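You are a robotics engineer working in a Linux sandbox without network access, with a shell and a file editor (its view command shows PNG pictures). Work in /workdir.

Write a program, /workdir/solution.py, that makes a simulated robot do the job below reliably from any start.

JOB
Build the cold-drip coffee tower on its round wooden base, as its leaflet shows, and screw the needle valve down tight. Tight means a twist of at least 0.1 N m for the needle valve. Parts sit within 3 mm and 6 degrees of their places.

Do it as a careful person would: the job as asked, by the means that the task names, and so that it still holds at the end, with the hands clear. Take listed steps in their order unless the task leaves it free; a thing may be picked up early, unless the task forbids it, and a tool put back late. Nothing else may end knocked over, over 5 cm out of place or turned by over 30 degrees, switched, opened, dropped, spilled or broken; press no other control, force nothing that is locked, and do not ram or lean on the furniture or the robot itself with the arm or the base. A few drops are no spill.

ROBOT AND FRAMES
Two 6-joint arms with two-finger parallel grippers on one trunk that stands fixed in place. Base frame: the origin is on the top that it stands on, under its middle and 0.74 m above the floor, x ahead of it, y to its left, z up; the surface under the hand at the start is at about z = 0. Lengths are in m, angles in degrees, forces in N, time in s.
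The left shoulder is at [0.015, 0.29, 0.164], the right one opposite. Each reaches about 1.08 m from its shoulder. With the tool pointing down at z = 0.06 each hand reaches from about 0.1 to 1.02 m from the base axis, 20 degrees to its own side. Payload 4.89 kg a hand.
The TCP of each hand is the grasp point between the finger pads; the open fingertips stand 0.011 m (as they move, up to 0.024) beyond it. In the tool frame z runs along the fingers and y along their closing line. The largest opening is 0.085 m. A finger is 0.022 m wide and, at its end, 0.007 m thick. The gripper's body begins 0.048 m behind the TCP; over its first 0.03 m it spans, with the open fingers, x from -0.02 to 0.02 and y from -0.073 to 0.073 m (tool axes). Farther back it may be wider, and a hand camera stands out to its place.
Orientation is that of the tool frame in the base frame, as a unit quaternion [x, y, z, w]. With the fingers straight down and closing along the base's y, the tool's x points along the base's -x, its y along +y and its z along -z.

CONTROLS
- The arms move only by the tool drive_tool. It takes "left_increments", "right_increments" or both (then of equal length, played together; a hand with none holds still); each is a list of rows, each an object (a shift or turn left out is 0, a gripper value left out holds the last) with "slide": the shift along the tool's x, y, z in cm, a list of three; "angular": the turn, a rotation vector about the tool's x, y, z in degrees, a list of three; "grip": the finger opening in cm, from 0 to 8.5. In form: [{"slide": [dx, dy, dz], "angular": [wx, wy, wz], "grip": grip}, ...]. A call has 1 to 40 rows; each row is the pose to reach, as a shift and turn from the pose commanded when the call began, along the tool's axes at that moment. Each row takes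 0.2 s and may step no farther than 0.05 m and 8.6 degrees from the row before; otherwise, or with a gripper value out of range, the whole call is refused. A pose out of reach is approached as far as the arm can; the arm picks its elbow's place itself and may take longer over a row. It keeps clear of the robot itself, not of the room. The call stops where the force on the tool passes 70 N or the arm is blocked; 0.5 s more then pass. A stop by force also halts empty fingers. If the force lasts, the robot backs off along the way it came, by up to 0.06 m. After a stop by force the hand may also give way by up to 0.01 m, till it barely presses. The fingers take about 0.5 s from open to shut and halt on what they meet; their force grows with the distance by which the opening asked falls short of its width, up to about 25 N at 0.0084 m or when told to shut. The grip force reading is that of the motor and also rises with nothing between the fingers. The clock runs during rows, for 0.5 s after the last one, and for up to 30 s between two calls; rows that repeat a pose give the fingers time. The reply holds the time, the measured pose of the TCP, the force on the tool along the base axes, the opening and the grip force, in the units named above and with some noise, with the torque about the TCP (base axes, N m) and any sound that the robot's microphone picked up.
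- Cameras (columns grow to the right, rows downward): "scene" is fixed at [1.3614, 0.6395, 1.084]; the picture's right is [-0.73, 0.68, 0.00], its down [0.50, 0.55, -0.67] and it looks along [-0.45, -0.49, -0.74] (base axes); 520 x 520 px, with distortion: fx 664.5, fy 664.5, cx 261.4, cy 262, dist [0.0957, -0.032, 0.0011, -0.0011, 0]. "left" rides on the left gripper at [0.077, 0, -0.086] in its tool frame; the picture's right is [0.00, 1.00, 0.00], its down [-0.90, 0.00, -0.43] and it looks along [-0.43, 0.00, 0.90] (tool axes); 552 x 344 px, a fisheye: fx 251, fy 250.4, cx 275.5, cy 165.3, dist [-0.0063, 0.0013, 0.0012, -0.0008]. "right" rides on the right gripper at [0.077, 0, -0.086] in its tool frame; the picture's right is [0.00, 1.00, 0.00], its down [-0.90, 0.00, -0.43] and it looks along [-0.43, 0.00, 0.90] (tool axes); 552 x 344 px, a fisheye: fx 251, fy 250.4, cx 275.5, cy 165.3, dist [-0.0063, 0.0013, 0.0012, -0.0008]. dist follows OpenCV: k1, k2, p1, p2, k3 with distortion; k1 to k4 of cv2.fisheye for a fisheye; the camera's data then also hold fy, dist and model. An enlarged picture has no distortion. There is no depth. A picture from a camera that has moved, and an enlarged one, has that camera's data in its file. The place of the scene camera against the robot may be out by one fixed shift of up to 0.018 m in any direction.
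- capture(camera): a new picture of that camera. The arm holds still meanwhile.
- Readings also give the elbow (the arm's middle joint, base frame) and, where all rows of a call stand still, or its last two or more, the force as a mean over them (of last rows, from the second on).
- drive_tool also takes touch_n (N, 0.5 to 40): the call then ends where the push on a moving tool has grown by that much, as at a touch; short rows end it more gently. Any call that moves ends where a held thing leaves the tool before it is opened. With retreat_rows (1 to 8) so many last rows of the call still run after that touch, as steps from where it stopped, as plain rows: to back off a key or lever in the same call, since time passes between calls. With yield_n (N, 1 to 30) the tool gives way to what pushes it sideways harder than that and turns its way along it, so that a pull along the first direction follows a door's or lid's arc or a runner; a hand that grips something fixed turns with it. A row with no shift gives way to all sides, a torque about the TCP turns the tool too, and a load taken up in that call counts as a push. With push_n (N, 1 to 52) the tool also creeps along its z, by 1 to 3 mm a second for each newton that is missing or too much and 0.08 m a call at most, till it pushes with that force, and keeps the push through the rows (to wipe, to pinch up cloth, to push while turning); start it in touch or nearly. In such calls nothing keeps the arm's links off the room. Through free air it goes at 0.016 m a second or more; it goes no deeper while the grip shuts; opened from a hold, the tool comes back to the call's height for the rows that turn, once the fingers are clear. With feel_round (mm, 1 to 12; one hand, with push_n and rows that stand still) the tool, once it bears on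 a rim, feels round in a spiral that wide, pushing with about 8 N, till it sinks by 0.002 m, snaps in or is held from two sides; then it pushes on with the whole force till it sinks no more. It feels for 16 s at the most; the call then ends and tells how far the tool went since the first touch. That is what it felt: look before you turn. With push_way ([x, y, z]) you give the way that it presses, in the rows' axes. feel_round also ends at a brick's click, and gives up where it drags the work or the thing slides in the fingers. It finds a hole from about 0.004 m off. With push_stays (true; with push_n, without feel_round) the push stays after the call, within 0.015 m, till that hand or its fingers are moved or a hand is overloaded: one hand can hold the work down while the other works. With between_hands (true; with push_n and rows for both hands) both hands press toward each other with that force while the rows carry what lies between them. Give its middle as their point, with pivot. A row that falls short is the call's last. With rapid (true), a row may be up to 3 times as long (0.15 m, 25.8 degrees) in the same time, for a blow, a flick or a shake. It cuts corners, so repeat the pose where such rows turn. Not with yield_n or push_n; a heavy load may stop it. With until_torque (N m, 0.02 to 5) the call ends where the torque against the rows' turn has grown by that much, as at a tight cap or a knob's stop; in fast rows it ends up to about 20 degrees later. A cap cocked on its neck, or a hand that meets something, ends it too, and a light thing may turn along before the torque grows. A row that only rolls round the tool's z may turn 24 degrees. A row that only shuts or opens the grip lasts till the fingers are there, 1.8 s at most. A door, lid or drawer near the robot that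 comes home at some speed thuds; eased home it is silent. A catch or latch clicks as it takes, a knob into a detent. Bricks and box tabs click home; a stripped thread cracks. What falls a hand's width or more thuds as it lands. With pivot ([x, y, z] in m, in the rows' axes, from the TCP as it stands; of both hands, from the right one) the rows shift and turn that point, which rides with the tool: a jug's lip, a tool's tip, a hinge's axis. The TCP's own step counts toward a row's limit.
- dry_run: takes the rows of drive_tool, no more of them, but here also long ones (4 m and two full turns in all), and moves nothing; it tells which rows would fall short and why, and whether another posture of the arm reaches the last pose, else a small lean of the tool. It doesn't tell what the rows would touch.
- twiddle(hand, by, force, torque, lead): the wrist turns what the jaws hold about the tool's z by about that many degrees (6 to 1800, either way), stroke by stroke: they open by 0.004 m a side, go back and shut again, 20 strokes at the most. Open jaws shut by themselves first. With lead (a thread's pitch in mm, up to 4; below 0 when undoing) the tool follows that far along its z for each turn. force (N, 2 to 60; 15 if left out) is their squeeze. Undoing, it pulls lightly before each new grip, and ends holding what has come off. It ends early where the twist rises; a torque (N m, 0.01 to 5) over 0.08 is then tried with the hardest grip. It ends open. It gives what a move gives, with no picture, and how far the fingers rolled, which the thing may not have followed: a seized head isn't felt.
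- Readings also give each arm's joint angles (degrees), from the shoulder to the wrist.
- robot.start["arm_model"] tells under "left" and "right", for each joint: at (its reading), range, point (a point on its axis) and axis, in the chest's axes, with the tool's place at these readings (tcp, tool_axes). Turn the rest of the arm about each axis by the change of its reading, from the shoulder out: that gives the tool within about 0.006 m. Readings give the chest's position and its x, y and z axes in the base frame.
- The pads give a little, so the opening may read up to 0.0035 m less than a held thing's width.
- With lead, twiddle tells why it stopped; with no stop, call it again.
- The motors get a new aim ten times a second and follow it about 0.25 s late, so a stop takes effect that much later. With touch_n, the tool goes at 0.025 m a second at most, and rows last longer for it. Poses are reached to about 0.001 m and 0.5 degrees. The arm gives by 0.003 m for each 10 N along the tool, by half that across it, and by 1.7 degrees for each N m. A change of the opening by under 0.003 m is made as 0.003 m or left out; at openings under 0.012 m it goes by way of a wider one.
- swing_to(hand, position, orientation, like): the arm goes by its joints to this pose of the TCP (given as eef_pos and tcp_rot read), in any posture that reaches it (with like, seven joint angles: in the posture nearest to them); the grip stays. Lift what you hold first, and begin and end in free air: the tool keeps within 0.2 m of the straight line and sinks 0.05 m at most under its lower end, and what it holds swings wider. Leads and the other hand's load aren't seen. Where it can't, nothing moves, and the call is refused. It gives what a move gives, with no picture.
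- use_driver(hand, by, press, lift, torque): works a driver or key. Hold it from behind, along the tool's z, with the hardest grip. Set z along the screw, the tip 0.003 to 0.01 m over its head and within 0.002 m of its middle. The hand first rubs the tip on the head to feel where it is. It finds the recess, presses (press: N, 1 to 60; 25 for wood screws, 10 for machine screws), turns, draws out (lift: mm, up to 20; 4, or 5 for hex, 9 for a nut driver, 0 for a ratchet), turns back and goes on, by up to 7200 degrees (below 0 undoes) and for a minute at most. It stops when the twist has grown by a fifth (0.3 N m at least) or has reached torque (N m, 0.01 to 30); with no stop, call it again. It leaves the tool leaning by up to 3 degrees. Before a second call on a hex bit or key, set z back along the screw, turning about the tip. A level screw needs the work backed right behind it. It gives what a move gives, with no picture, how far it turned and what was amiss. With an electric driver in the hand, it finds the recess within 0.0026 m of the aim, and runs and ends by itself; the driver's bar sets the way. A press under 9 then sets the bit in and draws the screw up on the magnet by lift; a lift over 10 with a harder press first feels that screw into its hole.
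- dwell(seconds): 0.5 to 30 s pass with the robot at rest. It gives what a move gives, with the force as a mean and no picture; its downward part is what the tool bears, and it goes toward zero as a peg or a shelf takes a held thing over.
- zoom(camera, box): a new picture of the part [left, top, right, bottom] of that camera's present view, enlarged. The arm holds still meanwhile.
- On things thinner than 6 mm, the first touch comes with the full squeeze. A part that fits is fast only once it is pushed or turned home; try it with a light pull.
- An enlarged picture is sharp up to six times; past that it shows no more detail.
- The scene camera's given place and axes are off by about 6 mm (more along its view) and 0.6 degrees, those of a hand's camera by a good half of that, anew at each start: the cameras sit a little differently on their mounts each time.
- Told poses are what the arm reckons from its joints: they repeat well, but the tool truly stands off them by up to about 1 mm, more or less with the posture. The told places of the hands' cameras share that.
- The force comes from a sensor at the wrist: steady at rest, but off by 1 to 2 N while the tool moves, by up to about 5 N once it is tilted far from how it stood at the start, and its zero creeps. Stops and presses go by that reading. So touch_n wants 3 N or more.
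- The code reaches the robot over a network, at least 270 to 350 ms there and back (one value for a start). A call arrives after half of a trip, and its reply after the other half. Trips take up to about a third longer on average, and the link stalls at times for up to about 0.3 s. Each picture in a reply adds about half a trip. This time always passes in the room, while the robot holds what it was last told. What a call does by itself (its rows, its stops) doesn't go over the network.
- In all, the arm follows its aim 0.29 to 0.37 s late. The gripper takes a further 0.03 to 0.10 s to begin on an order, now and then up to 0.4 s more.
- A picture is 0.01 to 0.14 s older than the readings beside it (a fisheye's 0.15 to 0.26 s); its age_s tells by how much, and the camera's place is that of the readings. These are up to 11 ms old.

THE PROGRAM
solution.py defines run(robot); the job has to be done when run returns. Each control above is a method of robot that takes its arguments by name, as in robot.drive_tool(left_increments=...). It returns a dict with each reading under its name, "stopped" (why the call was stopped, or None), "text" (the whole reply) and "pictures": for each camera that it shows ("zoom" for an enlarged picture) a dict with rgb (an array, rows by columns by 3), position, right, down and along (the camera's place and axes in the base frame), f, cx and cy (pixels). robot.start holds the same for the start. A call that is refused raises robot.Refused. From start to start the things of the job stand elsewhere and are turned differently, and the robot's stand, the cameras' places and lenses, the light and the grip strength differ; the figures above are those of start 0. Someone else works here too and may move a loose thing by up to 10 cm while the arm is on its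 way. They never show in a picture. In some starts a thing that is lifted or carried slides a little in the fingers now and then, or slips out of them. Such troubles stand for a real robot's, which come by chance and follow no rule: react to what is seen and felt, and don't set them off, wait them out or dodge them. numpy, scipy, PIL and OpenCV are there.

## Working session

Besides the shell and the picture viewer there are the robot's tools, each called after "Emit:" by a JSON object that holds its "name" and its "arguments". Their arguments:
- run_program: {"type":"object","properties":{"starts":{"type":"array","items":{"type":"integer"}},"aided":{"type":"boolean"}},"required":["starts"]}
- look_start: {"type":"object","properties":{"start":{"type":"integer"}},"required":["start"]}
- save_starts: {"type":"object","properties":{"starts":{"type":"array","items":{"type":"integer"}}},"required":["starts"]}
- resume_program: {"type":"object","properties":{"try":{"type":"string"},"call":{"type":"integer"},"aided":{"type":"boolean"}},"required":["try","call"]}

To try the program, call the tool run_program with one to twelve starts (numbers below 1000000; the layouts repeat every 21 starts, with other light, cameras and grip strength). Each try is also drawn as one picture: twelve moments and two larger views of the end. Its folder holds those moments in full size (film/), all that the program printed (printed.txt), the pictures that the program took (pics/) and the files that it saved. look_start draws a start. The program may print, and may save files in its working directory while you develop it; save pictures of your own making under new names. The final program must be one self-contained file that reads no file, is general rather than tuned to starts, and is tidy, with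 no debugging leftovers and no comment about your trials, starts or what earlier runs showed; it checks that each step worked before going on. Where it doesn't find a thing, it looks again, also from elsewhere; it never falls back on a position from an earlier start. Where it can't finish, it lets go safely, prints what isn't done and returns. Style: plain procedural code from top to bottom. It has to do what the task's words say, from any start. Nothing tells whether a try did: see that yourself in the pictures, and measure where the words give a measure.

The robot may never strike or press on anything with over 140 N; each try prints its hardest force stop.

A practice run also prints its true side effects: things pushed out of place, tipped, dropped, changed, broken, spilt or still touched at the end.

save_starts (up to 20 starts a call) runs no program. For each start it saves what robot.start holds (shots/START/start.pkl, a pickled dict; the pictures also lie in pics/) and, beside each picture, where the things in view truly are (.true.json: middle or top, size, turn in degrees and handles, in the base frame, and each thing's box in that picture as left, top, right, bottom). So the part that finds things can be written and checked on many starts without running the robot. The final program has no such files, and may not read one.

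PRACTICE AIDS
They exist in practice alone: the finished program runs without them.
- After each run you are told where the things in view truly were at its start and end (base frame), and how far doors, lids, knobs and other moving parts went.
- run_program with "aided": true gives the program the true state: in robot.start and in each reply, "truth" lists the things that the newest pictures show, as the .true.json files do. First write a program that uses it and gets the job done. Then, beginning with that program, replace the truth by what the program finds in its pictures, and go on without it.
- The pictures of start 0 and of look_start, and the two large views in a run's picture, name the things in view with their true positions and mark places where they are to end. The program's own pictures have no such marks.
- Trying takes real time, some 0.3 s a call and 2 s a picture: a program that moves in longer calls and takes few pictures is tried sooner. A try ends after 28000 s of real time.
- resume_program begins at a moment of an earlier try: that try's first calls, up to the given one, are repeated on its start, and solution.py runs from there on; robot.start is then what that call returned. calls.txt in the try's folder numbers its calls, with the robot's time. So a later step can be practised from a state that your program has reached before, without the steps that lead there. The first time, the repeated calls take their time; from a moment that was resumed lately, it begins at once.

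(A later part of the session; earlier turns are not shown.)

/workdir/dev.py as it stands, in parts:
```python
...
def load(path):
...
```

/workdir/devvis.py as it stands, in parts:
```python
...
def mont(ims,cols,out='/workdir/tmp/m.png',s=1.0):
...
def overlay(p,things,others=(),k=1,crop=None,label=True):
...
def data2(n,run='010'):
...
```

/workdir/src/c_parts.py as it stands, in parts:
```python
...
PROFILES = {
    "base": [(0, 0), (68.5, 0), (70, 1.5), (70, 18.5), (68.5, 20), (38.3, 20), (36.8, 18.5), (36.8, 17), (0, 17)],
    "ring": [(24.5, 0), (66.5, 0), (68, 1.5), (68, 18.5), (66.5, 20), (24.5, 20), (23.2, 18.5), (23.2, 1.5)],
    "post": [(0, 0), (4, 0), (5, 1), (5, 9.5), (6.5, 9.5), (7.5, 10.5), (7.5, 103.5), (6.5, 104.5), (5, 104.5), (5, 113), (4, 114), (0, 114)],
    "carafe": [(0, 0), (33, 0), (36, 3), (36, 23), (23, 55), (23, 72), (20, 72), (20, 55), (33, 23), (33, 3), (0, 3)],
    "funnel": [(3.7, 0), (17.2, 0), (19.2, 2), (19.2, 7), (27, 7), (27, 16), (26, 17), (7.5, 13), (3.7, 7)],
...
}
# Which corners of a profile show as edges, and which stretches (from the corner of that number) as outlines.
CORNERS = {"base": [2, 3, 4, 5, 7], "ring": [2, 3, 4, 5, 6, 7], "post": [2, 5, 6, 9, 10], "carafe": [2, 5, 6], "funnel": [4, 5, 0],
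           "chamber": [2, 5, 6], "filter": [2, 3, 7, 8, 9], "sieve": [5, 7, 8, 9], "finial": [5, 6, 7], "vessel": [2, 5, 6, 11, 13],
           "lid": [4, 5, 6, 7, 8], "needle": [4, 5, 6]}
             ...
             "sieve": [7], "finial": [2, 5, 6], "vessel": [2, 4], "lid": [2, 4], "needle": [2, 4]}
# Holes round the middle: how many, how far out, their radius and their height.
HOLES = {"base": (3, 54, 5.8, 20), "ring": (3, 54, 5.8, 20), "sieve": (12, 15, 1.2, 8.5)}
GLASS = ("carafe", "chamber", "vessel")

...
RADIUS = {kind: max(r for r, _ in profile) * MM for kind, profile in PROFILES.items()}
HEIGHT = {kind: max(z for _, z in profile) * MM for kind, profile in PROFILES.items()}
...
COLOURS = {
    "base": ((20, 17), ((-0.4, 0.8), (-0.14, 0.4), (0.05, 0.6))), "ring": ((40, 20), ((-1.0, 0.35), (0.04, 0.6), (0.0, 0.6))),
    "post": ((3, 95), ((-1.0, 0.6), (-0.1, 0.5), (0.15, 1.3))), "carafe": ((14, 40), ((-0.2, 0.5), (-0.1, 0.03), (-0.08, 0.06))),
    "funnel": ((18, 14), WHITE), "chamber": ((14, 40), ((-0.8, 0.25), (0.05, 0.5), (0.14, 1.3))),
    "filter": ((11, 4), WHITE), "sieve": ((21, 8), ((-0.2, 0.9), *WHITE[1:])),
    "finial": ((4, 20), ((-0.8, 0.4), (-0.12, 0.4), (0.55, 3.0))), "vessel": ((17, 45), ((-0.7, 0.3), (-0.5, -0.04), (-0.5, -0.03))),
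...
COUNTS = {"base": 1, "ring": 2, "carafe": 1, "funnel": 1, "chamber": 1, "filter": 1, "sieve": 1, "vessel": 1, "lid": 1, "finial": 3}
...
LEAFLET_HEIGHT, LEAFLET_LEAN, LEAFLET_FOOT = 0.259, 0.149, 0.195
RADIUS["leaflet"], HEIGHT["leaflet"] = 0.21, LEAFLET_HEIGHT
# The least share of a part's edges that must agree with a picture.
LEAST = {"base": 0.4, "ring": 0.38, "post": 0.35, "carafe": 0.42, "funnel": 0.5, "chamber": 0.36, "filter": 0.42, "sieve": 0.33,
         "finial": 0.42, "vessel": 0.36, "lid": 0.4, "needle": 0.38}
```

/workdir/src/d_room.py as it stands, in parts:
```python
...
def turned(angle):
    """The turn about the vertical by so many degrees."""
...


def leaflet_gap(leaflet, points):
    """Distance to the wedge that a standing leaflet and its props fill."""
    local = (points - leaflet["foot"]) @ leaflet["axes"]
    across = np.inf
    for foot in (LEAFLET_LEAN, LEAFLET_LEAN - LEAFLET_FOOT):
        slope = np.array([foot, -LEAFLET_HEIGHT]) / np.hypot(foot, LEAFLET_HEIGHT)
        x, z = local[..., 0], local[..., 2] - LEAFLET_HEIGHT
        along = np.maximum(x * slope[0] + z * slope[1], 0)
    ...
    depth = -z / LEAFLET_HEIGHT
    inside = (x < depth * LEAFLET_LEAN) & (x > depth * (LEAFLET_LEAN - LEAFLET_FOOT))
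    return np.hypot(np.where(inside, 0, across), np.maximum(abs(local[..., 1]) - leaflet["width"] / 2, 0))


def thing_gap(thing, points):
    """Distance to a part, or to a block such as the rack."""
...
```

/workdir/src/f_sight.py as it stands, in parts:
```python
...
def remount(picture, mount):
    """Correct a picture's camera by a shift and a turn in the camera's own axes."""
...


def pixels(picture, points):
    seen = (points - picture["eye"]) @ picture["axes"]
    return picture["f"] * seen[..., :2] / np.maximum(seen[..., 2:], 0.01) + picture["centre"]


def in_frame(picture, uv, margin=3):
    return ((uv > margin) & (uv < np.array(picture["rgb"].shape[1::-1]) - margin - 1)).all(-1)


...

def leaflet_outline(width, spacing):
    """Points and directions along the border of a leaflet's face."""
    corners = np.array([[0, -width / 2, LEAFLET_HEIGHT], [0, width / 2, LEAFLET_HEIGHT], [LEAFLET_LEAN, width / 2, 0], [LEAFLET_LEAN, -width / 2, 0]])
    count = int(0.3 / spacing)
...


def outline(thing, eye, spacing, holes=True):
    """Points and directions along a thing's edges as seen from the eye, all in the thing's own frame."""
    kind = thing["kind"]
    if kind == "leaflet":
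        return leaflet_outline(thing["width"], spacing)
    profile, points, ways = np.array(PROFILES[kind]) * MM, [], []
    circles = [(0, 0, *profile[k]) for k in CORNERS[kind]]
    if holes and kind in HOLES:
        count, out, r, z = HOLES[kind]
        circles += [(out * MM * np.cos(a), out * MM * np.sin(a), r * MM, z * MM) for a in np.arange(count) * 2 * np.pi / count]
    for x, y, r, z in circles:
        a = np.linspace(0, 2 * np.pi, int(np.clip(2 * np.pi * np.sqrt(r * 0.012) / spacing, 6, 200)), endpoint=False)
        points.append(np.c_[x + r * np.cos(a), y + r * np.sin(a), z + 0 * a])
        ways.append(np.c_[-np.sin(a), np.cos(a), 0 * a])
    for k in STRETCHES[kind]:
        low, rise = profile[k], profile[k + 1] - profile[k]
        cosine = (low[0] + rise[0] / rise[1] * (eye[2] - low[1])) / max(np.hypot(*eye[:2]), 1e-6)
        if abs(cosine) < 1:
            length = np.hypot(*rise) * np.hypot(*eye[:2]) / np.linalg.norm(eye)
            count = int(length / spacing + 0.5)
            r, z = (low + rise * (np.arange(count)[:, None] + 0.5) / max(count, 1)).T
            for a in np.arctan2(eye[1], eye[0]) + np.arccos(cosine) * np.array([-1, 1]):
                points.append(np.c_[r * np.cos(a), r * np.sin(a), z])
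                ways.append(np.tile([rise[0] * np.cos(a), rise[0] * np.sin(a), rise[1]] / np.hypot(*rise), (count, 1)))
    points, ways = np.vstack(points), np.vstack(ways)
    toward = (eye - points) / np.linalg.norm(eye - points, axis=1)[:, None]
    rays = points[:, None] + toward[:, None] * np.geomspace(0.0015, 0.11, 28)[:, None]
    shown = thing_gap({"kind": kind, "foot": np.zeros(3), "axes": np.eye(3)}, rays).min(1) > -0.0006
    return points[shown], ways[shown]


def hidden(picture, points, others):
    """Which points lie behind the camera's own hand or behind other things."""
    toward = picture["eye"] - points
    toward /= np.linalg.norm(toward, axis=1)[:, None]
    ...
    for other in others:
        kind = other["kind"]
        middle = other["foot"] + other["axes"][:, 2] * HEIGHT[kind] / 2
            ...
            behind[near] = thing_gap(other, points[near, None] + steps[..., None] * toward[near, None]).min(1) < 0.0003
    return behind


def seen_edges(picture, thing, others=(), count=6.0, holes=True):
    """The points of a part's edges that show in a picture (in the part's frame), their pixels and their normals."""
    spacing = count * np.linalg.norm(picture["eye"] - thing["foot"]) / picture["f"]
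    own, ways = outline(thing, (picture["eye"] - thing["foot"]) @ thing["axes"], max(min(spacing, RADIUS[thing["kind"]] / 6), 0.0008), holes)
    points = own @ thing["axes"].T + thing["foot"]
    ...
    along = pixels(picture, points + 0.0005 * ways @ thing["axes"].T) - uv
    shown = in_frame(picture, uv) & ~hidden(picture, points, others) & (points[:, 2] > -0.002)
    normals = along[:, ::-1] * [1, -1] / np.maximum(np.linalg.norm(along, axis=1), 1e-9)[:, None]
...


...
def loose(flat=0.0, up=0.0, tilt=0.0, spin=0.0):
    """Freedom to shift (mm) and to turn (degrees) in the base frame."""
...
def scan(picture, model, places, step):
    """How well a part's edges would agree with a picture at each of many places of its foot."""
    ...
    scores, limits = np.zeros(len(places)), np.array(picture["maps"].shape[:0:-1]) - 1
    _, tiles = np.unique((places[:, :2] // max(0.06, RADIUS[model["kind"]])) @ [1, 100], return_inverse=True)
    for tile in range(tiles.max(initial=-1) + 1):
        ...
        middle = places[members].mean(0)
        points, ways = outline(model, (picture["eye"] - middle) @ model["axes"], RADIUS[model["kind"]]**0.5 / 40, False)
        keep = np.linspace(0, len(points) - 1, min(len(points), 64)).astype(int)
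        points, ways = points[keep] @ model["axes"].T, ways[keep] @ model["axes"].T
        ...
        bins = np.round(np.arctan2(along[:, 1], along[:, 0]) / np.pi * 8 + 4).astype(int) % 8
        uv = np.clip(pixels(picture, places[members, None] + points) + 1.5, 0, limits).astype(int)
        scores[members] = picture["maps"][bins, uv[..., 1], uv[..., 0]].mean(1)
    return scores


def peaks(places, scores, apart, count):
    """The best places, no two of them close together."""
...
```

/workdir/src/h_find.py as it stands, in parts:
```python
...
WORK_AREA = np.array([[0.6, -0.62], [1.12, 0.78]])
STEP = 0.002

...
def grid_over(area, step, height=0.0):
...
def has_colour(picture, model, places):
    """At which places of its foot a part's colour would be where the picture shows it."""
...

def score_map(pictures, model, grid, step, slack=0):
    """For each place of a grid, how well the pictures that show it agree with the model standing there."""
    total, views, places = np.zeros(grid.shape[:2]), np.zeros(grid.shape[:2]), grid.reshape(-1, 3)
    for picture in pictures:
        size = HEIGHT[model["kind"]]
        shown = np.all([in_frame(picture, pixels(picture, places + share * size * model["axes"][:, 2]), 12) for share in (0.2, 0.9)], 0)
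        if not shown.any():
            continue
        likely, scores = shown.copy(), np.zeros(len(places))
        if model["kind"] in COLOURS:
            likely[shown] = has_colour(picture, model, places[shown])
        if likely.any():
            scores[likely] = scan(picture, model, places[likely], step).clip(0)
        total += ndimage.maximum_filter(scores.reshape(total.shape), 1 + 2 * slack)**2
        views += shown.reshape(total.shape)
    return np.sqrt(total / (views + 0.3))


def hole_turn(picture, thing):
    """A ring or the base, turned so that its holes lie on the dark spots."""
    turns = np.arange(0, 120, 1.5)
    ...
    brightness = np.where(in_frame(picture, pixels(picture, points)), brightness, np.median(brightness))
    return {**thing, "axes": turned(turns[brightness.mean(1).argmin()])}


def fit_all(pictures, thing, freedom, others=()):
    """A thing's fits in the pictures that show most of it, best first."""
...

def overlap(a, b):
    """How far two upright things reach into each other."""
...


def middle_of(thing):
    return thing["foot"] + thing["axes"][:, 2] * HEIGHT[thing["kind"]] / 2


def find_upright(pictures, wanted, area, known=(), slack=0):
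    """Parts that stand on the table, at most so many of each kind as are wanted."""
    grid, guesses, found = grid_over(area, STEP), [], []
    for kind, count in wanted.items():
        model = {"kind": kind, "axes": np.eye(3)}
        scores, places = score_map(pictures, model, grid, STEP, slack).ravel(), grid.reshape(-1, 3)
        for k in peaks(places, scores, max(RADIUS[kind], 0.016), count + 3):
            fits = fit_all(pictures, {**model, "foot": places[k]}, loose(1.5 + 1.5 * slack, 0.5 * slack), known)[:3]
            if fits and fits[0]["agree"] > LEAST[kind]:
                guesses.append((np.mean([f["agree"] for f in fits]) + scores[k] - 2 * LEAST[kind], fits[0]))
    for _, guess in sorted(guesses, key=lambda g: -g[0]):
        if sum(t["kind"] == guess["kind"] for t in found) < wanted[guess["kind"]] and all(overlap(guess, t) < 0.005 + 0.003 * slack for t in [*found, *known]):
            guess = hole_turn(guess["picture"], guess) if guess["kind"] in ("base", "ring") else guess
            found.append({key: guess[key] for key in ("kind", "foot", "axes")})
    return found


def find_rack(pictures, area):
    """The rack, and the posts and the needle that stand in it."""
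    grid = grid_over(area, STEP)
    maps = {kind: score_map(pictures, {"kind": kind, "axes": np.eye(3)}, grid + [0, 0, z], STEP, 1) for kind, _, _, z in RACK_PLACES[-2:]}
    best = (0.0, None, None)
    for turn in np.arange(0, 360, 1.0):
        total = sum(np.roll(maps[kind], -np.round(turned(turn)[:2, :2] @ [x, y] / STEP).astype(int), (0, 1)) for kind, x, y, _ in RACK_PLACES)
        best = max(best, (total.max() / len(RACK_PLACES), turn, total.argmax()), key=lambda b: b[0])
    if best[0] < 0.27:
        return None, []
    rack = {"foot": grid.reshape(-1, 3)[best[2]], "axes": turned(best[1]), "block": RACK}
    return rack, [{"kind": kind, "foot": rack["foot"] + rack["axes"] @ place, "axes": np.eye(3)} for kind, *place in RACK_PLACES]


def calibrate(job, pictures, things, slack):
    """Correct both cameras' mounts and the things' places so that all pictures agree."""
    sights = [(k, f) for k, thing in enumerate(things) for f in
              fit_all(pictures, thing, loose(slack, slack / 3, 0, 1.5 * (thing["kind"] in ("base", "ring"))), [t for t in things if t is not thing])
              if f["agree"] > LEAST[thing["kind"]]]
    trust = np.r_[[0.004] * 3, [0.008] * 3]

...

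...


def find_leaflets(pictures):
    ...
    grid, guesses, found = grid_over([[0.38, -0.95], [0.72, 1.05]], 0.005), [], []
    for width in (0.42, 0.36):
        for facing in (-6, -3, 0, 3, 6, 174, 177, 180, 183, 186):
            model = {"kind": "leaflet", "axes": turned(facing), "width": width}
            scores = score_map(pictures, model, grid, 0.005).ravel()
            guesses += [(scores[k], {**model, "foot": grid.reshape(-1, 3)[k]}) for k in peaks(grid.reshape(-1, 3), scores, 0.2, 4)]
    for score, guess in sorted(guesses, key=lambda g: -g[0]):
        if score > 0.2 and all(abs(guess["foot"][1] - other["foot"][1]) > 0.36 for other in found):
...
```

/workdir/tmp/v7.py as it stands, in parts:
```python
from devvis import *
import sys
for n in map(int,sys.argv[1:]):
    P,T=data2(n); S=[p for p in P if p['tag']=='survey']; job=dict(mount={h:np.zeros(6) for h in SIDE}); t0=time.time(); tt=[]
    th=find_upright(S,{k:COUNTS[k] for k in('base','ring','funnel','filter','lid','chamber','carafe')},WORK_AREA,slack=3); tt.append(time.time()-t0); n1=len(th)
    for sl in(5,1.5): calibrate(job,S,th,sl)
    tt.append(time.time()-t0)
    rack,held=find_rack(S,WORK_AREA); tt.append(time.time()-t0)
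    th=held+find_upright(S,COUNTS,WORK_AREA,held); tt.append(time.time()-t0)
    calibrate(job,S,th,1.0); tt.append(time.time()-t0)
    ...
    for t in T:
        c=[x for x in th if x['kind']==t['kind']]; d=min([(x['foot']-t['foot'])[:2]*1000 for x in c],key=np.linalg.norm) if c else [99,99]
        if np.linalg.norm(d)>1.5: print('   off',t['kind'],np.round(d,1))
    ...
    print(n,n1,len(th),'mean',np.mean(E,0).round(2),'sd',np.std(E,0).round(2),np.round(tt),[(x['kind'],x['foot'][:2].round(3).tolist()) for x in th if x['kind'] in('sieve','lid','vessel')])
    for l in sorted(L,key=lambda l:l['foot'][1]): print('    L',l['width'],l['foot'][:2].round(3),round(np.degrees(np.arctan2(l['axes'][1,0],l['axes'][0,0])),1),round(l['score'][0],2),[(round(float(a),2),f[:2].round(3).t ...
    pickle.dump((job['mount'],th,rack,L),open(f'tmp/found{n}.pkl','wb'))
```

View /workdir/tmp/m.png

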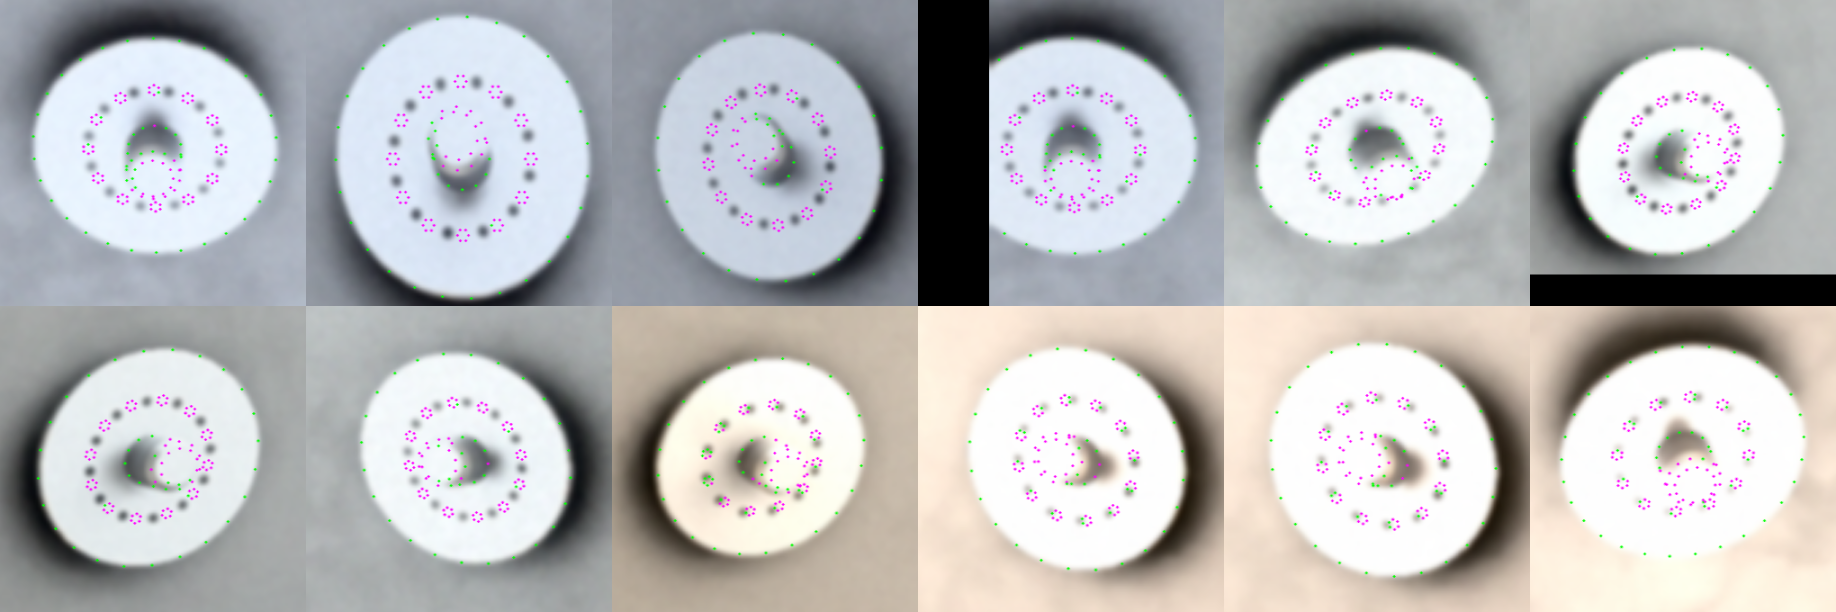

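```bash
cd /workdir && python3 - <<'E'
s=open('src/c_parts.py').read()
s=s.replace('''# Holes round the middle: how many, how far out, their radius and their height.
HOLES = {"base": (3, 54, 5.8, 20), "ring": (3, 54, 5.8, 20), "sieve": (12, 15, 1.2, 8.5)}
''','''# The three post holes of the base and of a ring, in the part's frame.
HOLES = 0.054 * np.array([[np.cos(a), np.sin(a), 0] for a in np.radians([0, 120, 240])])
HOLE_RADIUS = 0.0056
''')
s=s.replace('"sieve": [5, 7, 8, 9]','"sieve": [5, 7, 8]').replace('"sieve": 0.33','"sieve": 0.4')
open('src/c_parts.py','w').write(s)
s=open('src/f_sight.py').read()
s=s.replace('''    if holes and kind in HOLES:
        count, out, r, z = HOLES[kind]
        circles += [(out * MM * np.cos(a), out * MM * np.sin(a), r * MM, z * MM) for a in np.arange(count) * 2 * np.pi / count]
''','''    if thing.get("holes"):
        circles += [(x, y, HOLE_RADIUS, HEIGHT[kind] - 0.0007) for x, y, _ in HOLES]
''')
s=s.replace("spacing, holes=True)","spacing)").replace("count=6.0, holes=True","count=6.0").replace("0.0008), holes)","0.0008))").replace("/ 40, False)","/ 40)")
s=s.replace("min(len(points), 64)","min(len(points), 48)")
s=s.replace('''        uv = np.clip(pixels(picture, places[members, None] + points) + 1.5, 0, limits).astype(int)
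        scores[members] = picture["maps"][bins, uv[..., 1], uv[..., 0]].mean(1)
''','''        feet, points = (np.float32(v @ picture["axes"]).T for v in (places[members] - picture["eye"], points))
        scale = np.float32(picture["f"]) / (feet[2, :, None] + points[2])
        u, v = (((feet[k, :, None] + points[k]) * scale + float(picture["centre"][k] + 1.5)).clip(0, int(limits[k])).astype(np.int32) for k in (0, 1))
        scores[members] = picture["maps"][bins, v, u].mean(1)
''')
s=s.replace("max(0.06, RADIUS","max(0.07, RADIUS")
s=s.replace('''    return picture["f"] * seen[..., :2] / np.maximum''','''    return picture["f"] * seen[..., :2] / np.maximum''')
s=s.replace('''    return ((uv > margin) & (uv < np.array(picture["rgb"].shape[1::-1]) - margin - 1)).all(-1)''','''    (height, width), u, v = picture["rgb"].shape[:2], uv[..., 0], uv[..., 1]
    return (u > margin) & (v > margin) & (u < width - margin - 1) & (v < height - margin - 1)''')
open('src/f_sight.py','w').write(s)
s=open('src/h_find.py').read()
a=s.index('def score_map'); b=s.index('def hole_turn')
s=s[:a]+'''def score_map(pictures, model, grid, step, slack=0):
    """For each place of a grid, how well the pictures that show it agree with the model standing there."""
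    total, views = np.zeros(grid.shape[:2]), np.zeros(grid.shape[:2])
    for picture in pictures:
        places = grid[1::3, 1::3]
        rise = HEIGHT[model["kind"]] * model["axes"][:, 2]
        shown = in_frame(picture, pixels(picture, places + 0.2 * rise), 12) & in_frame(picture, pixels(picture, places + 0.9 * rise), 12)
        likely, scores = shown.copy(), np.zeros(total.shape)
        if shown.any() and model["kind"] in COLOURS:
            likely[shown] = has_colour(picture, model, places[shown])
        shown, likely = (cv2.resize(np.uint8(m), total.shape[::-1], interpolation=cv2.INTER_NEAREST) > 0
                         for m in (shown, shown & ndimage.binary_dilation(likely)))
        if likely.any():
            scores[likely] = scan(picture, model, grid[likely], step).clip(0)
            total += (ndimage.maximum_filter(scores, 1 + 2 * slack) if slack else scores)**2
        views += shown
    return np.sqrt(total / (views + 0.3))


'''+s[b:]
s=s.replace('''return {**thing, "axes": turned(turns[brightness.mean(1).argmin()])}''','''return {**thing, "axes": turned(turns[brightness.mean(1).argmin()]), "holes": True}''')
a=s.index('def overlap'); b=s.index('def find_rack')
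s=s[:a]+'''def middle_of(thing):
    return thing["foot"] + thing["axes"][:, 2] * HEIGHT[thing["kind"]] / 2


def overlap(a, b):
    """How far two things reach into each other, seen from above."""
    return RADIUS[a["kind"]] + RADIUS[b["kind"]] - np.linalg.norm(middle_of(a)[:2] - middle_of(b)[:2])


def rests(kind, fallen):
    """The ways in which a part can rest on the table, each as the height of its foot and its axes."""
    ways = [(0.0, np.eye(3))] if kind not in ("post", "needle") else []
    if fallen and kind in LYING:
        height, slope = LYING[kind]
        ways += [(height, Rotation.from_euler("ZY", [a, 90 - slope], degrees=True).as_matrix())
                 for a in np.arange(0, 180 if kind == "post" else 360, 0.3 / HEIGHT[kind])]
    return ways


def find_parts(pictures, wanted, area, known=(), slack=0, fallen=False):
    """Parts on the table, at most so many of each kind as are wanted."""
    grid, guesses, found = grid_over(area, STEP), [], []
    places = grid.reshape(-1, 3)
    for kind, count in wanted.items():
        ways = rests(kind, fallen)
        offsets = [[0, 0, height] - axes[:, 2] * [1, 1, 0] * HEIGHT[kind] / 2 for height, axes in ways]
        scores = np.array([score_map(pictures, {"kind": kind, "axes": axes}, grid + offset, STEP, slack).ravel() for (_, axes), offset in zip(ways, offsets)])
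        for k in peaks(places, scores.max(0), max(RADIUS[kind], 0.016), count + 3):
            for way in {0, scores[:, k].argmax()}:
                guess = {"kind": kind, "foot": places[k] + offsets[way], "axes": ways[way][1]}
                fits = fit_all(pictures, guess, loose(1.5 + 1.5 * slack, 0.5 * slack, 0, 5 * (ways[way][0] > 0)), known)[:3]
                if fits and fits[0]["agree"] > LEAST[kind]:
                    guesses.append((np.mean([f["agree"] for f in fits]) + scores[way, k] - 2 * LEAST[kind], fits[0]))
    for _, guess in sorted(guesses, key=lambda g: -g[0]):
        if sum(t["kind"] == guess["kind"] for t in found) < wanted[guess["kind"]] and all(overlap(guess, t) < 0.005 + 0.003 * slack for t in [*found, *known]):
            thing = {key: guess[key] for key in ("kind", "foot", "axes")}
            found.append(hole_turn(guess["picture"], thing) if thing["kind"] in ("base", "ring") else thing)
    return found


'''+s[b:]
s=s.replace('1.5 * (thing["kind"] in ("base", "ring"))','1.5 * ("holes" in thing)')
s=s.replace('''    for width in (0.42, 0.36):
        for facing in (-6, -3, 0, 3, 6, 174, 177, 180, 183, 186):
            model = {"kind": "leaflet", "axes": turned(facing), "width": width}
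            scores = score_map(pictures, model, grid, 0.005).ravel()
            guesses += [(scores[k], {**model, "foot": grid.reshape(-1, 3)[k]}) for k in peaks(grid.reshape(-1, 3), scores, 0.2, 4)]
''','''    for facing in np.r_[-8:9:2, 172:189:2]:
        model = {"kind": "leaflet", "axes": turned(facing)}
        scores = score_map(pictures, model, grid, 0.005).ravel()
        guesses += [(scores[k], {**model, "foot": grid.reshape(-1, 3)[k]}) for k in peaks(grid.reshape(-1, 3), scores, 0.2, 4)]
''')
s=s.replace("STEP = 0.002","STEP = 0.0025")
open('src/h_find.py','w').write(s)
s=open('src/f_sight.py').read()
s=s.replace("def leaflet_outline(width, spacing):","def leaflet_outline(spacing):").replace('leaflet_outline(thing["width"], spacing)','leaflet_outline(spacing)')
s=s.replace("    corners = np.array([[0, -width / 2, LEAFLET_HEIGHT], [0, width / 2, LEAFLET_HEIGHT], [LEAFLET_LEAN, width / 2, 0], [LEAFLET_LEAN, -width / 2, 0]])",
"    corners = np.array([[0, -1, 1], [0, 1, 1], [1, 1, 0], [1, -1, 0]]) * [LEAFLET_LEAN, RADIUS[\"leaflet\"], LEAFLET_HEIGHT]")
open('src/f_sight.py','w').write(s)
s=open('src/d_room.py').read()
s=s.replace('leaflet["width"] / 2','RADIUS["leaflet"]')
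open('src/d_room.py','w').write(s)
s=open('src/c_parts.py').read()
s+='''# Parts that may lie on their side: the height of the foot's middle then, and how the axis rises (degrees).
LYING = {"finial": (0.009, 0), "post": (0.0075, 0), "needle": (0.003, 6), "filter": (0.0178, -13.5)}
'''
open('src/c_parts.py','w').write(s)
s=open('tmp/v7.py').read()
s=s.replace("find_upright(S,{k:COUNTS[k] for k in('base','ring','funnel','filter','lid','chamber','carafe')},WORK_AREA,slack=3)","find_parts(S,{k:COUNTS[k] for k in('base','ring','funnel','filter','lid','chamber')},WORK_AREA,slack=2)")
s=s.replace("th=held+find_upright(S,COUNTS,WORK_AREA,held)","th=held+find_parts(S,{k:c for k,c in COUNTS.items() if k!='finial'},WORK_AREA,held); th+=find_parts(S,{'finial':3},WORK_AREA,th,fallen=True); print([(x['axes'][:,2].round(2)) for x in th[-3:] if x['axes'][2,2]<0.9])")
s=s.replace("(x['foot']-t['foot'])[:2]","(middle_of(x)-t['foot'])[:2]").replace("d)>1.5","d)>3").replace("l['width'],","").replace(",[(round(float(a),2),f[:2].round(3).tolist()) for a,f in l['score'][1]])",",end='')\n    print()")
open('tmp/v7.py','w').write(s)
E
export OMP_NUM_THREADS=1 OPENBLAS_NUM_THREADS=1; (./py tmp/v7.py 0 1 5 9 > tmp/o1.txt 2>&1 &  ./py tmp/v7.py 11 14 19 3 > tmp/o2.txt 2>&1; wait); cat tmp/o1.txt tmp/o2.txt
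```

```text
[]
0 7 20 mean [0.65 0.68] sd [0.43 0.58] [ 7.  9.  9. 21. 24. 25.] [('lid', [0.816, -0.338]), ('sieve', [0.936, -0.215]), ('vessel', [0.738, -0.436])]
    L [ 0.482 -0.773] 0.3 0.35    L [ 0.595 -0.3  ] -179.9 0.49    L [0.46  0.157] -0.1 0.41    L [0.595 0.655] -179.7 0.42
[]
   off finial [ 1.7 -3.8]
1 7 20 mean [0.05 1.14] sd [0.55 0.43] [ 6.  8.  8. 21. 24. 25.] [('vessel', [1.049, 0.184]), ('sieve', [0.989, -0.008]), ('lid', [0.893, -0.045])]
    L [ 0.631 -0.885] -5.5 0.29    L [ 0.533 -0.52 ] 0.1 0.38    L [ 0.644 -0.05 ] -179.7 0.45    L [0.51  0.414] -0.2 0.42    L [0.646 0.905] -179.8 0.45
[]
5 7 20 mean [ 0.37 -0.5 ] sd [0.73 0.52] [ 6.  8.  9. 21. 23. 25.] [('sieve', [0.953, 0.036]), ('lid', [0.907, -0.226]), ('vessel', [0.699, -0.025])]
    L [ 0.482 -0.771] 0.0 0.31    L [ 0.594 -0.303] -179.9 0.46    L [0.471 0.149] 1.4 0.31    L [0.596 0.65 ] 179.8 0.43
[]
   off finial [2.1 2.6]
9 7 20 mean [1.77 0.97] sd [0.39 0.32] [ 5.  7.  7. 19. 22. 23.] [('lid', [0.984, 0.168]), ('sieve', [0.951, -0.082]), ('vessel', [0.877, -0.184])]
    L [ 0.594 -0.935] 178.8 0.28    L [ 0.481 -0.574] 0.4 0.35    L [ 0.596 -0.101] -180.0 0.47    L [0.469 0.336] 4.3 0.38    L [0.595 0.851] -179.9 0.41
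[]
11 7 20 mean [1.19 0.12] sd [0.32 0.39] [ 7.  9. 10. 22. 25. 26.] [('sieve', [0.808, -0.353]), ('lid', [0.753, -0.056]), ('vessel', [0.89, -0.334])]
    L [ 0.483 -0.771] 0.2 0.41    L [ 0.596 -0.301] -179.9 0.5    L [0.479 0.181] -4.7 0.35    L [0.594 0.651] -179.8 0.45
[]
14 7 20 mean [-0.5   0.62] sd [0.4  0.35] [ 6.  9.  9. 22. 25. 26.] [('lid', [0.842, -0.205]), ('sieve', [0.946, -0.247]), ('vessel', [0.828, -0.114])]
    L [ 0.482 -0.72 ] 0.4 0.33    L [ 0.594 -0.249] -179.8 0.37    L [0.479 0.189] -0.2 0.26    L [0.591 0.699] -179.8 0.41
[]
   off finial [94.7 12.3]
19 7 19 mean [0.54 0.04] sd [0.33 0.29] [ 6.  7.  8. 20. 23. 24.] [('vessel', [0.863, -0.038]), ('sieve', [1.014, -0.133]), ('lid', [0.795, -0.289])]
    L [ 0.534 -0.62 ] 0.4 0.36    L [ 0.645 -0.15 ] -179.7 0.5    L [0.533 0.29 ] -1.2 0.34    L [0.648 0.81 ] -179.1 0.39
[]
3 7 20 mean [-0.05  0.3 ] sd [0.55 0.46] [ 6.  7.  8. 19. 22. 23.] [('lid', [0.951, -0.197]), ('sieve', [0.843, -0.237]), ('vessel', [0.946, 0.019])]
    L [ 0.481 -0.77 ] 0.1 0.33    L [ 0.594 -0.301] -180.0 0.44    L [0.464 0.159] -2.6 0.37    L [0.595 0.649] -179.9 0.42
```

```bash
cd /workdir && sed -i 's/^cd \/workdir; /cd \/workdir; export OMP_NUM_THREADS=1 OPENBLAS_NUM_THREADS=1; /' py && cat > tmp/v8.py <<'E'
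from devvis import *
ims=[]
for n,xy in((1,(0.836,-0.028)),(19,(0.792,-0.244)),(1,(0.894,-0.127))):
    P,T=data2(n); M=pickle.load(open(f'tmp/found{n}.pkl','rb'))[0]
    for p in P: remount(p,M[p['hand']])
    S=[p for p in P if p['tag']=='survey']; R=[]
    for h,ax in rests('finial',True):
        F=fit_all(S,dict(kind='finial',foot=np.array([*xy,h])-ax[:,2]*[1,1,0]*0.0135,axes=ax),loose(1.5,0,0,5*(h>0)))[:3]; R.append((np.mean([f['agree'] for f in F]),F))
    print([round(float(r[0]),2) for r in R]); F=max(R,key=lambda r:r[0])[1]
    for f in F[:3]: ims+= [overlay(f['picture'],[],k=4,crop=(middle_of(f),130),label=False),overlay(f['picture'],[f],k=4,crop=(middle_of(f),130),label=False)]
mont(ims,6,s=1)
E
./py tmp/v8.py; python3 -c "
import pickle
for n in(1,19):print([t for t in pickle.load(open(f'/workdir/runs/010_start{n}/truth.pkl','rb')) if t.get('tilt',0)>5])"
```

```text
[0.45, 0.41, 0.39, 0.31, 0.23, 0.22, 0.2, 0.22, 0.27, 0.26, 0.23, 0.2, 0.23, 0.21, 0.18, 0.21, 0.28, 0.36, 0.39, 0.28, 0.24, 0.2, 0.19, 0.23, 0.23, 0.29, 0.3, 0.27, 0.21, 0.22, 0.18, 0.19, 0.33, 0.4]
[0.39, 0.21, 0.31, 0.29, 0.29, 0.25, 0.19, 0.15, 0.15, 0.25, 0.32, 0.37, 0.37, 0.28, 0.24, 0.17, 0.17, 0.19, 0.29, 0.32, 0.29, 0.21, 0.16, 0.13, 0.14, 0.22, 0.24, 0.25, 0.21, 0.14, 0.19, 0.15, 0.15, 0.14]
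[0.68, 0.31, 0.34, 0.35, 0.34, 0.34, 0.33, 0.31, 0.3, 0.28, 0.23, 0.25, 0.23, 0.22, 0.19, 0.22, 0.19, 0.19, 0.2, 0.21, 0.2, 0.2, 0.19, 0.14, 0.14, 0.19, 0.18, 0.23, 0.2, 0.21, 0.23, 0.26, 0.3, 0.3]
[{'name': 'brass finial', 'centre': [0.836, -0.028, 0.009], 'size': [0.018, 0.018, 0.026], 'yaw': -88.0, 'tilt': 90, 'foot_top_z': [-0.004, 0.021]}]
[{'name': 'brass finial', 'centre': [0.792, -0.244, 0.009], 'size': [0.018, 0.018, 0.026], 'yaw': -155.0, 'tilt': 90, 'foot_top_z': [-0.004, 0.021]}]
```

View /workdir/tmp/m.png

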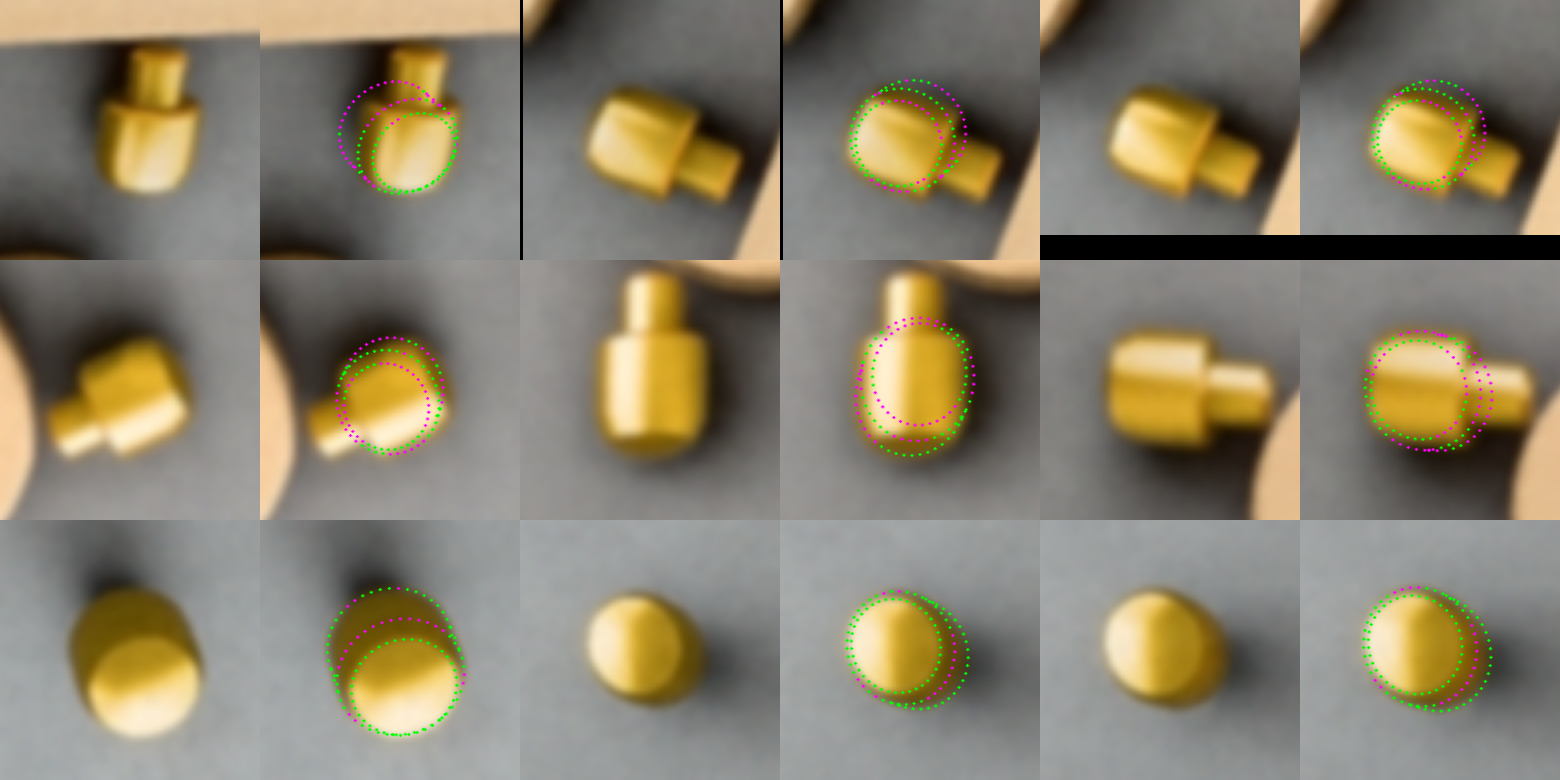

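```bash
cd /workdir && python3 - <<'E'
s=open('src/c_parts.py').read()
a=s.index('# Which corners'); b=s.index('# The three post holes')
s=s[:a]+'''# The corners of each profile that show as edges even where they are not its outline.
CREASES = {"base": [4, 5, 7], "ring": [4, 5, 6], "post": [9, 10], "carafe": [5, 6], "funnel": [], "chamber": [5, 6], "filter": [7, 9],
           "sieve": [7, 8], "finial": [7], "vessel": [5, 6, 11, 13], "lid": [6, 7, 8], "needle": [6]}
'''+s[b:]
open('src/c_parts.py','w').write(s)
s=open('src/f_sight.py').read()
a=s.index('    profile, points, ways = np.array(PROFILES'); b=s.index('    points, ways = np.vstack(points), np.vstack(ways)')
s=s[:a]+'''    profile, points, ways = np.array(PROFILES[kind]) * MM, [], []
    rises, off_axis, bearing = np.roll(profile, -1, 0) - profile, max(np.hypot(*eye[:2]), 1e-6), np.arctan2(eye[1], eye[0])

    def circle(r):
        return np.linspace(0, 2 * np.pi, int(np.clip(2 * np.pi * np.sqrt(r * 0.012) / spacing, 6, 200)), endpoint=False)

    def add_arc(x, y, r, z, a):
        points.append(np.c_[x + r * np.cos(a), y + r * np.sin(a), z + 0 * a])
        ways.append(np.c_[-np.sin(a), np.cos(a), 0 * a])

    for x, y, _ in HOLES if thing.get("holes") else []:
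        add_arc(x, y, HOLE_RADIUS, HEIGHT[kind] - 0.0007, circle(HOLE_RADIUS))
    for k, ((r, z), before, after) in enumerate(zip(profile, np.roll(rises, 1, 0), rises)):
        if r == 0:
            continue
        a = circle(r)
        facing = [rise[1] * (off_axis * np.cos(a - bearing) - r) > rise[0] * (eye[2] - z) for rise in (before, after)]
        if k in CREASES[kind]:
            add_arc(0, 0, r, z, a)
        elif before[0] * after[1] > before[1] * after[0]:
            add_arc(0, 0, r, z, a[facing[0] != facing[1]])
        cosine = (r + after[0] / after[1] * (eye[2] - z)) / off_axis if after[1] > 0.002 else 1
        if abs(cosine) < 1:
            count = int(np.hypot(*after) * off_axis / np.linalg.norm(eye) / spacing + 0.5)
            radii, heights = ((r, z) + after * (np.arange(count)[:, None] + 0.5) / max(count, 1)).T
            for a in bearing + np.arccos(cosine) * np.array([-1, 1]):
                points.append(np.c_[radii * np.cos(a), radii * np.sin(a), heights])
                ways.append(np.tile([after[0] * np.cos(a), after[0] * np.sin(a), after[1]] / np.hypot(*after), (count, 1)))
'''+s[b:]
a=s.index('        kind = other["kind"]'); b=s.index('    return behind')
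s=s[:a]+'''        height, radius = (other["block"][2], np.hypot(*other["block"][:2]) / 2) if "block" in other else (HEIGHT[other["kind"]], RADIUS[other["kind"]])
        middle, size = other["foot"] + other["axes"][:, 2] * height / 2, np.hypot(radius, height / 2)
        along = ((middle - points) * toward).sum(1)
        near = (np.linalg.norm(middle - points - along[:, None] * toward, axis=1) < size) & (along > -size) & ~behind
        if near.any():
            steps = np.maximum(along[near, None] + np.linspace(-size, size, 48), 0.002)
            behind[near] = thing_gap(other, points[near, None] + steps[..., None] * toward[near, None]).min(1) < 0.0002
'''+s[b:]
s=s.replace("~hidden(picture, points, others) & (points[:, 2] > -0.002)","~hidden(picture, points, others)")
open('src/f_sight.py','w').write(s)
s=open('src/h_find.py').read()
s=s.replace("[t for t in things if t is not thing])","[t for t in things + job[\"blocks\"] if t is not thing])")
open('src/h_find.py','w').write(s)
s=open('tmp/v7.py').read()
s=s.replace("job=dict(","job=dict(blocks=[],").replace("rack,held=find_rack(S,WORK_AREA);","rack,held=find_rack(S,WORK_AREA); job['blocks']=[rack];")
s+='''    for x in th:
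        AG.setdefault(x['kind'],[]).extend([f['agree'] for f in fit_all(S,x,loose(1),[o for o in th+[rack] if o is not x])])
print({k:np.percentile(v,[0,10,50]).round(2).tolist() for k,v in AG.items()})
'''
s=s.replace("import sys","import sys; AG={}").replace("    for l in sorted(L","    for l in [] and sorted(L").replace("\n    print()","")
open('tmp/v7.py','w').write(s)
E
./py tmp/v8.py;  (./py tmp/v7.py 0 1 5 9 > tmp/o1.txt 2>&1 &  ./py tmp/v7.py 11 14 19 3 > tmp/o2.txt 2>&1; wait); cat tmp/o1.txt tmp/o2.txt
```

```text
[0.44, 0.52, 0.48, 0.4, 0.26, 0.21, 0.18, 0.19, 0.25, 0.22, 0.22, 0.18, 0.21, 0.18, 0.17, 0.23, 0.3, 0.38, 0.34, 0.34, 0.27, 0.22, 0.16, 0.17, 0.22, 0.3, 0.31, 0.26, 0.24, 0.23, 0.21, 0.24, 0.43, 0.51]
[0.38, 0.2, 0.26, 0.32, 0.27, 0.23, 0.2, 0.21, 0.21, 0.32, 0.35, 0.43, 0.43, 0.34, 0.28, 0.19, 0.19, 0.19, 0.25, 0.32, 0.25, 0.25, 0.15, 0.14, 0.21, 0.29, 0.29, 0.35, 0.27, 0.25, 0.25, 0.28, 0.25, 0.16]
[0.74, 0.33, 0.39, 0.4, 0.4, 0.37, 0.34, 0.3, 0.3, 0.28, 0.25, 0.26, 0.24, 0.25, 0.24, 0.24, 0.24, 0.25, 0.28, 0.29, 0.28, 0.25, 0.24, 0.23, 0.23, 0.22, 0.18, 0.2, 0.21, 0.24, 0.23, 0.26, 0.29, 0.33]
[]
0 7 20 mean [0.67 0.7 ] sd [0.44 0.59] [ 7.  9.  9. 23. 26. 27.] [('lid', [0.816, -0.338]), ('vessel', [0.737, -0.436]), ('sieve', [0.936, -0.215])]
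[array([1.  , 0.01, 0.  ])]
1 7 20 mean [0.14 1.1 ] sd [0.47 0.44] [ 6.  8.  9. 25. 28. 29.] [('vessel', [1.049, 0.184]), ('lid', [0.893, -0.045]), ('sieve', [0.989, -0.008])]
[]
5 7 20 mean [ 0.42 -0.48] sd [0.75 0.55] [ 7. 10. 10. 24. 27. 29.] [('vessel', [0.699, -0.025]), ('lid', [0.907, -0.226]), ('sieve', [0.953, 0.036])]
[]
9 7 20 mean [1.58 0.9 ] sd [0.56 0.44] [ 7.  9.  9. 24. 28. 29.] [('lid', [0.984, 0.168]), ('sieve', [0.951, -0.082]), ('vessel', [0.878, -0.183])]
{'post': [0.42, 0.5, 0.57], 'needle': [0.4, 0.44, 0.51], 'filter': [0.64, 0.66, 0.71], 'chamber': [0.52, 0.54, 0.61], 'carafe': [0.59, 0.63, 0.68], 'funnel': [0.7, 0.71, 0.78], 'lid': [0.52, 0.55, 0.59], 'base': [0.56, 0.59, 0.62], 'ring': [0.52, 0.56, 0.6], 'vessel': [0.47, 0.49, 0.59], 'sieve': [0.48, 0.52, 0.58], 'finial': [0.44, 0.51, 0.69]}
[]
11 7 20 mean [1.21 0.11] sd [0.31 0.38] [ 7.  9. 10. 23. 26. 27.] [('sieve', [0.808, -0.353]), ('lid', [0.753, -0.056]), ('vessel', [0.89, -0.334])]
[]
14 7 20 mean [-0.43  0.62] sd [0.43 0.34] [ 7.  9. 10. 25. 29. 30.] [('lid', [0.842, -0.205]), ('vessel', [0.828, -0.114]), ('sieve', [0.947, -0.247])]
[array([-0.42,  0.91,  0.  ])]
19 7 20 mean [0.64 0.02] sd [0.48 0.33] [ 7.  8.  9. 23. 26. 27.] [('vessel', [0.863, -0.038]), ('lid', [0.795, -0.289]), ('sieve', [1.015, -0.134])]
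[]
3 7 20 mean [-0.01  0.21] sd [0.56 0.48] [ 7.  9.  9. 22. 26. 27.] [('lid', [0.951, -0.197]), ('vessel', [0.946, 0.02]), ('sieve', [0.843, -0.237])]
{'post': [0.35, 0.44, 0.54], 'needle': [0.38, 0.43, 0.51], 'filter': [0.6, 0.61, 0.68], 'sieve': [0.54, 0.57, 0.62], 'base': [0.54, 0.6, 0.64], 'funnel': [0.72, 0.73, 0.77], 'chamber': [0.51, 0.52, 0.61], 'carafe': [0.62, 0.62, 0.68], 'ring': [0.55, 0.57, 0.6], 'lid': [0.5, 0.51, 0.53], 'vessel': [0.46, 0.5, 0.55], 'finial': [0.36, 0.6, 0.68]}
```

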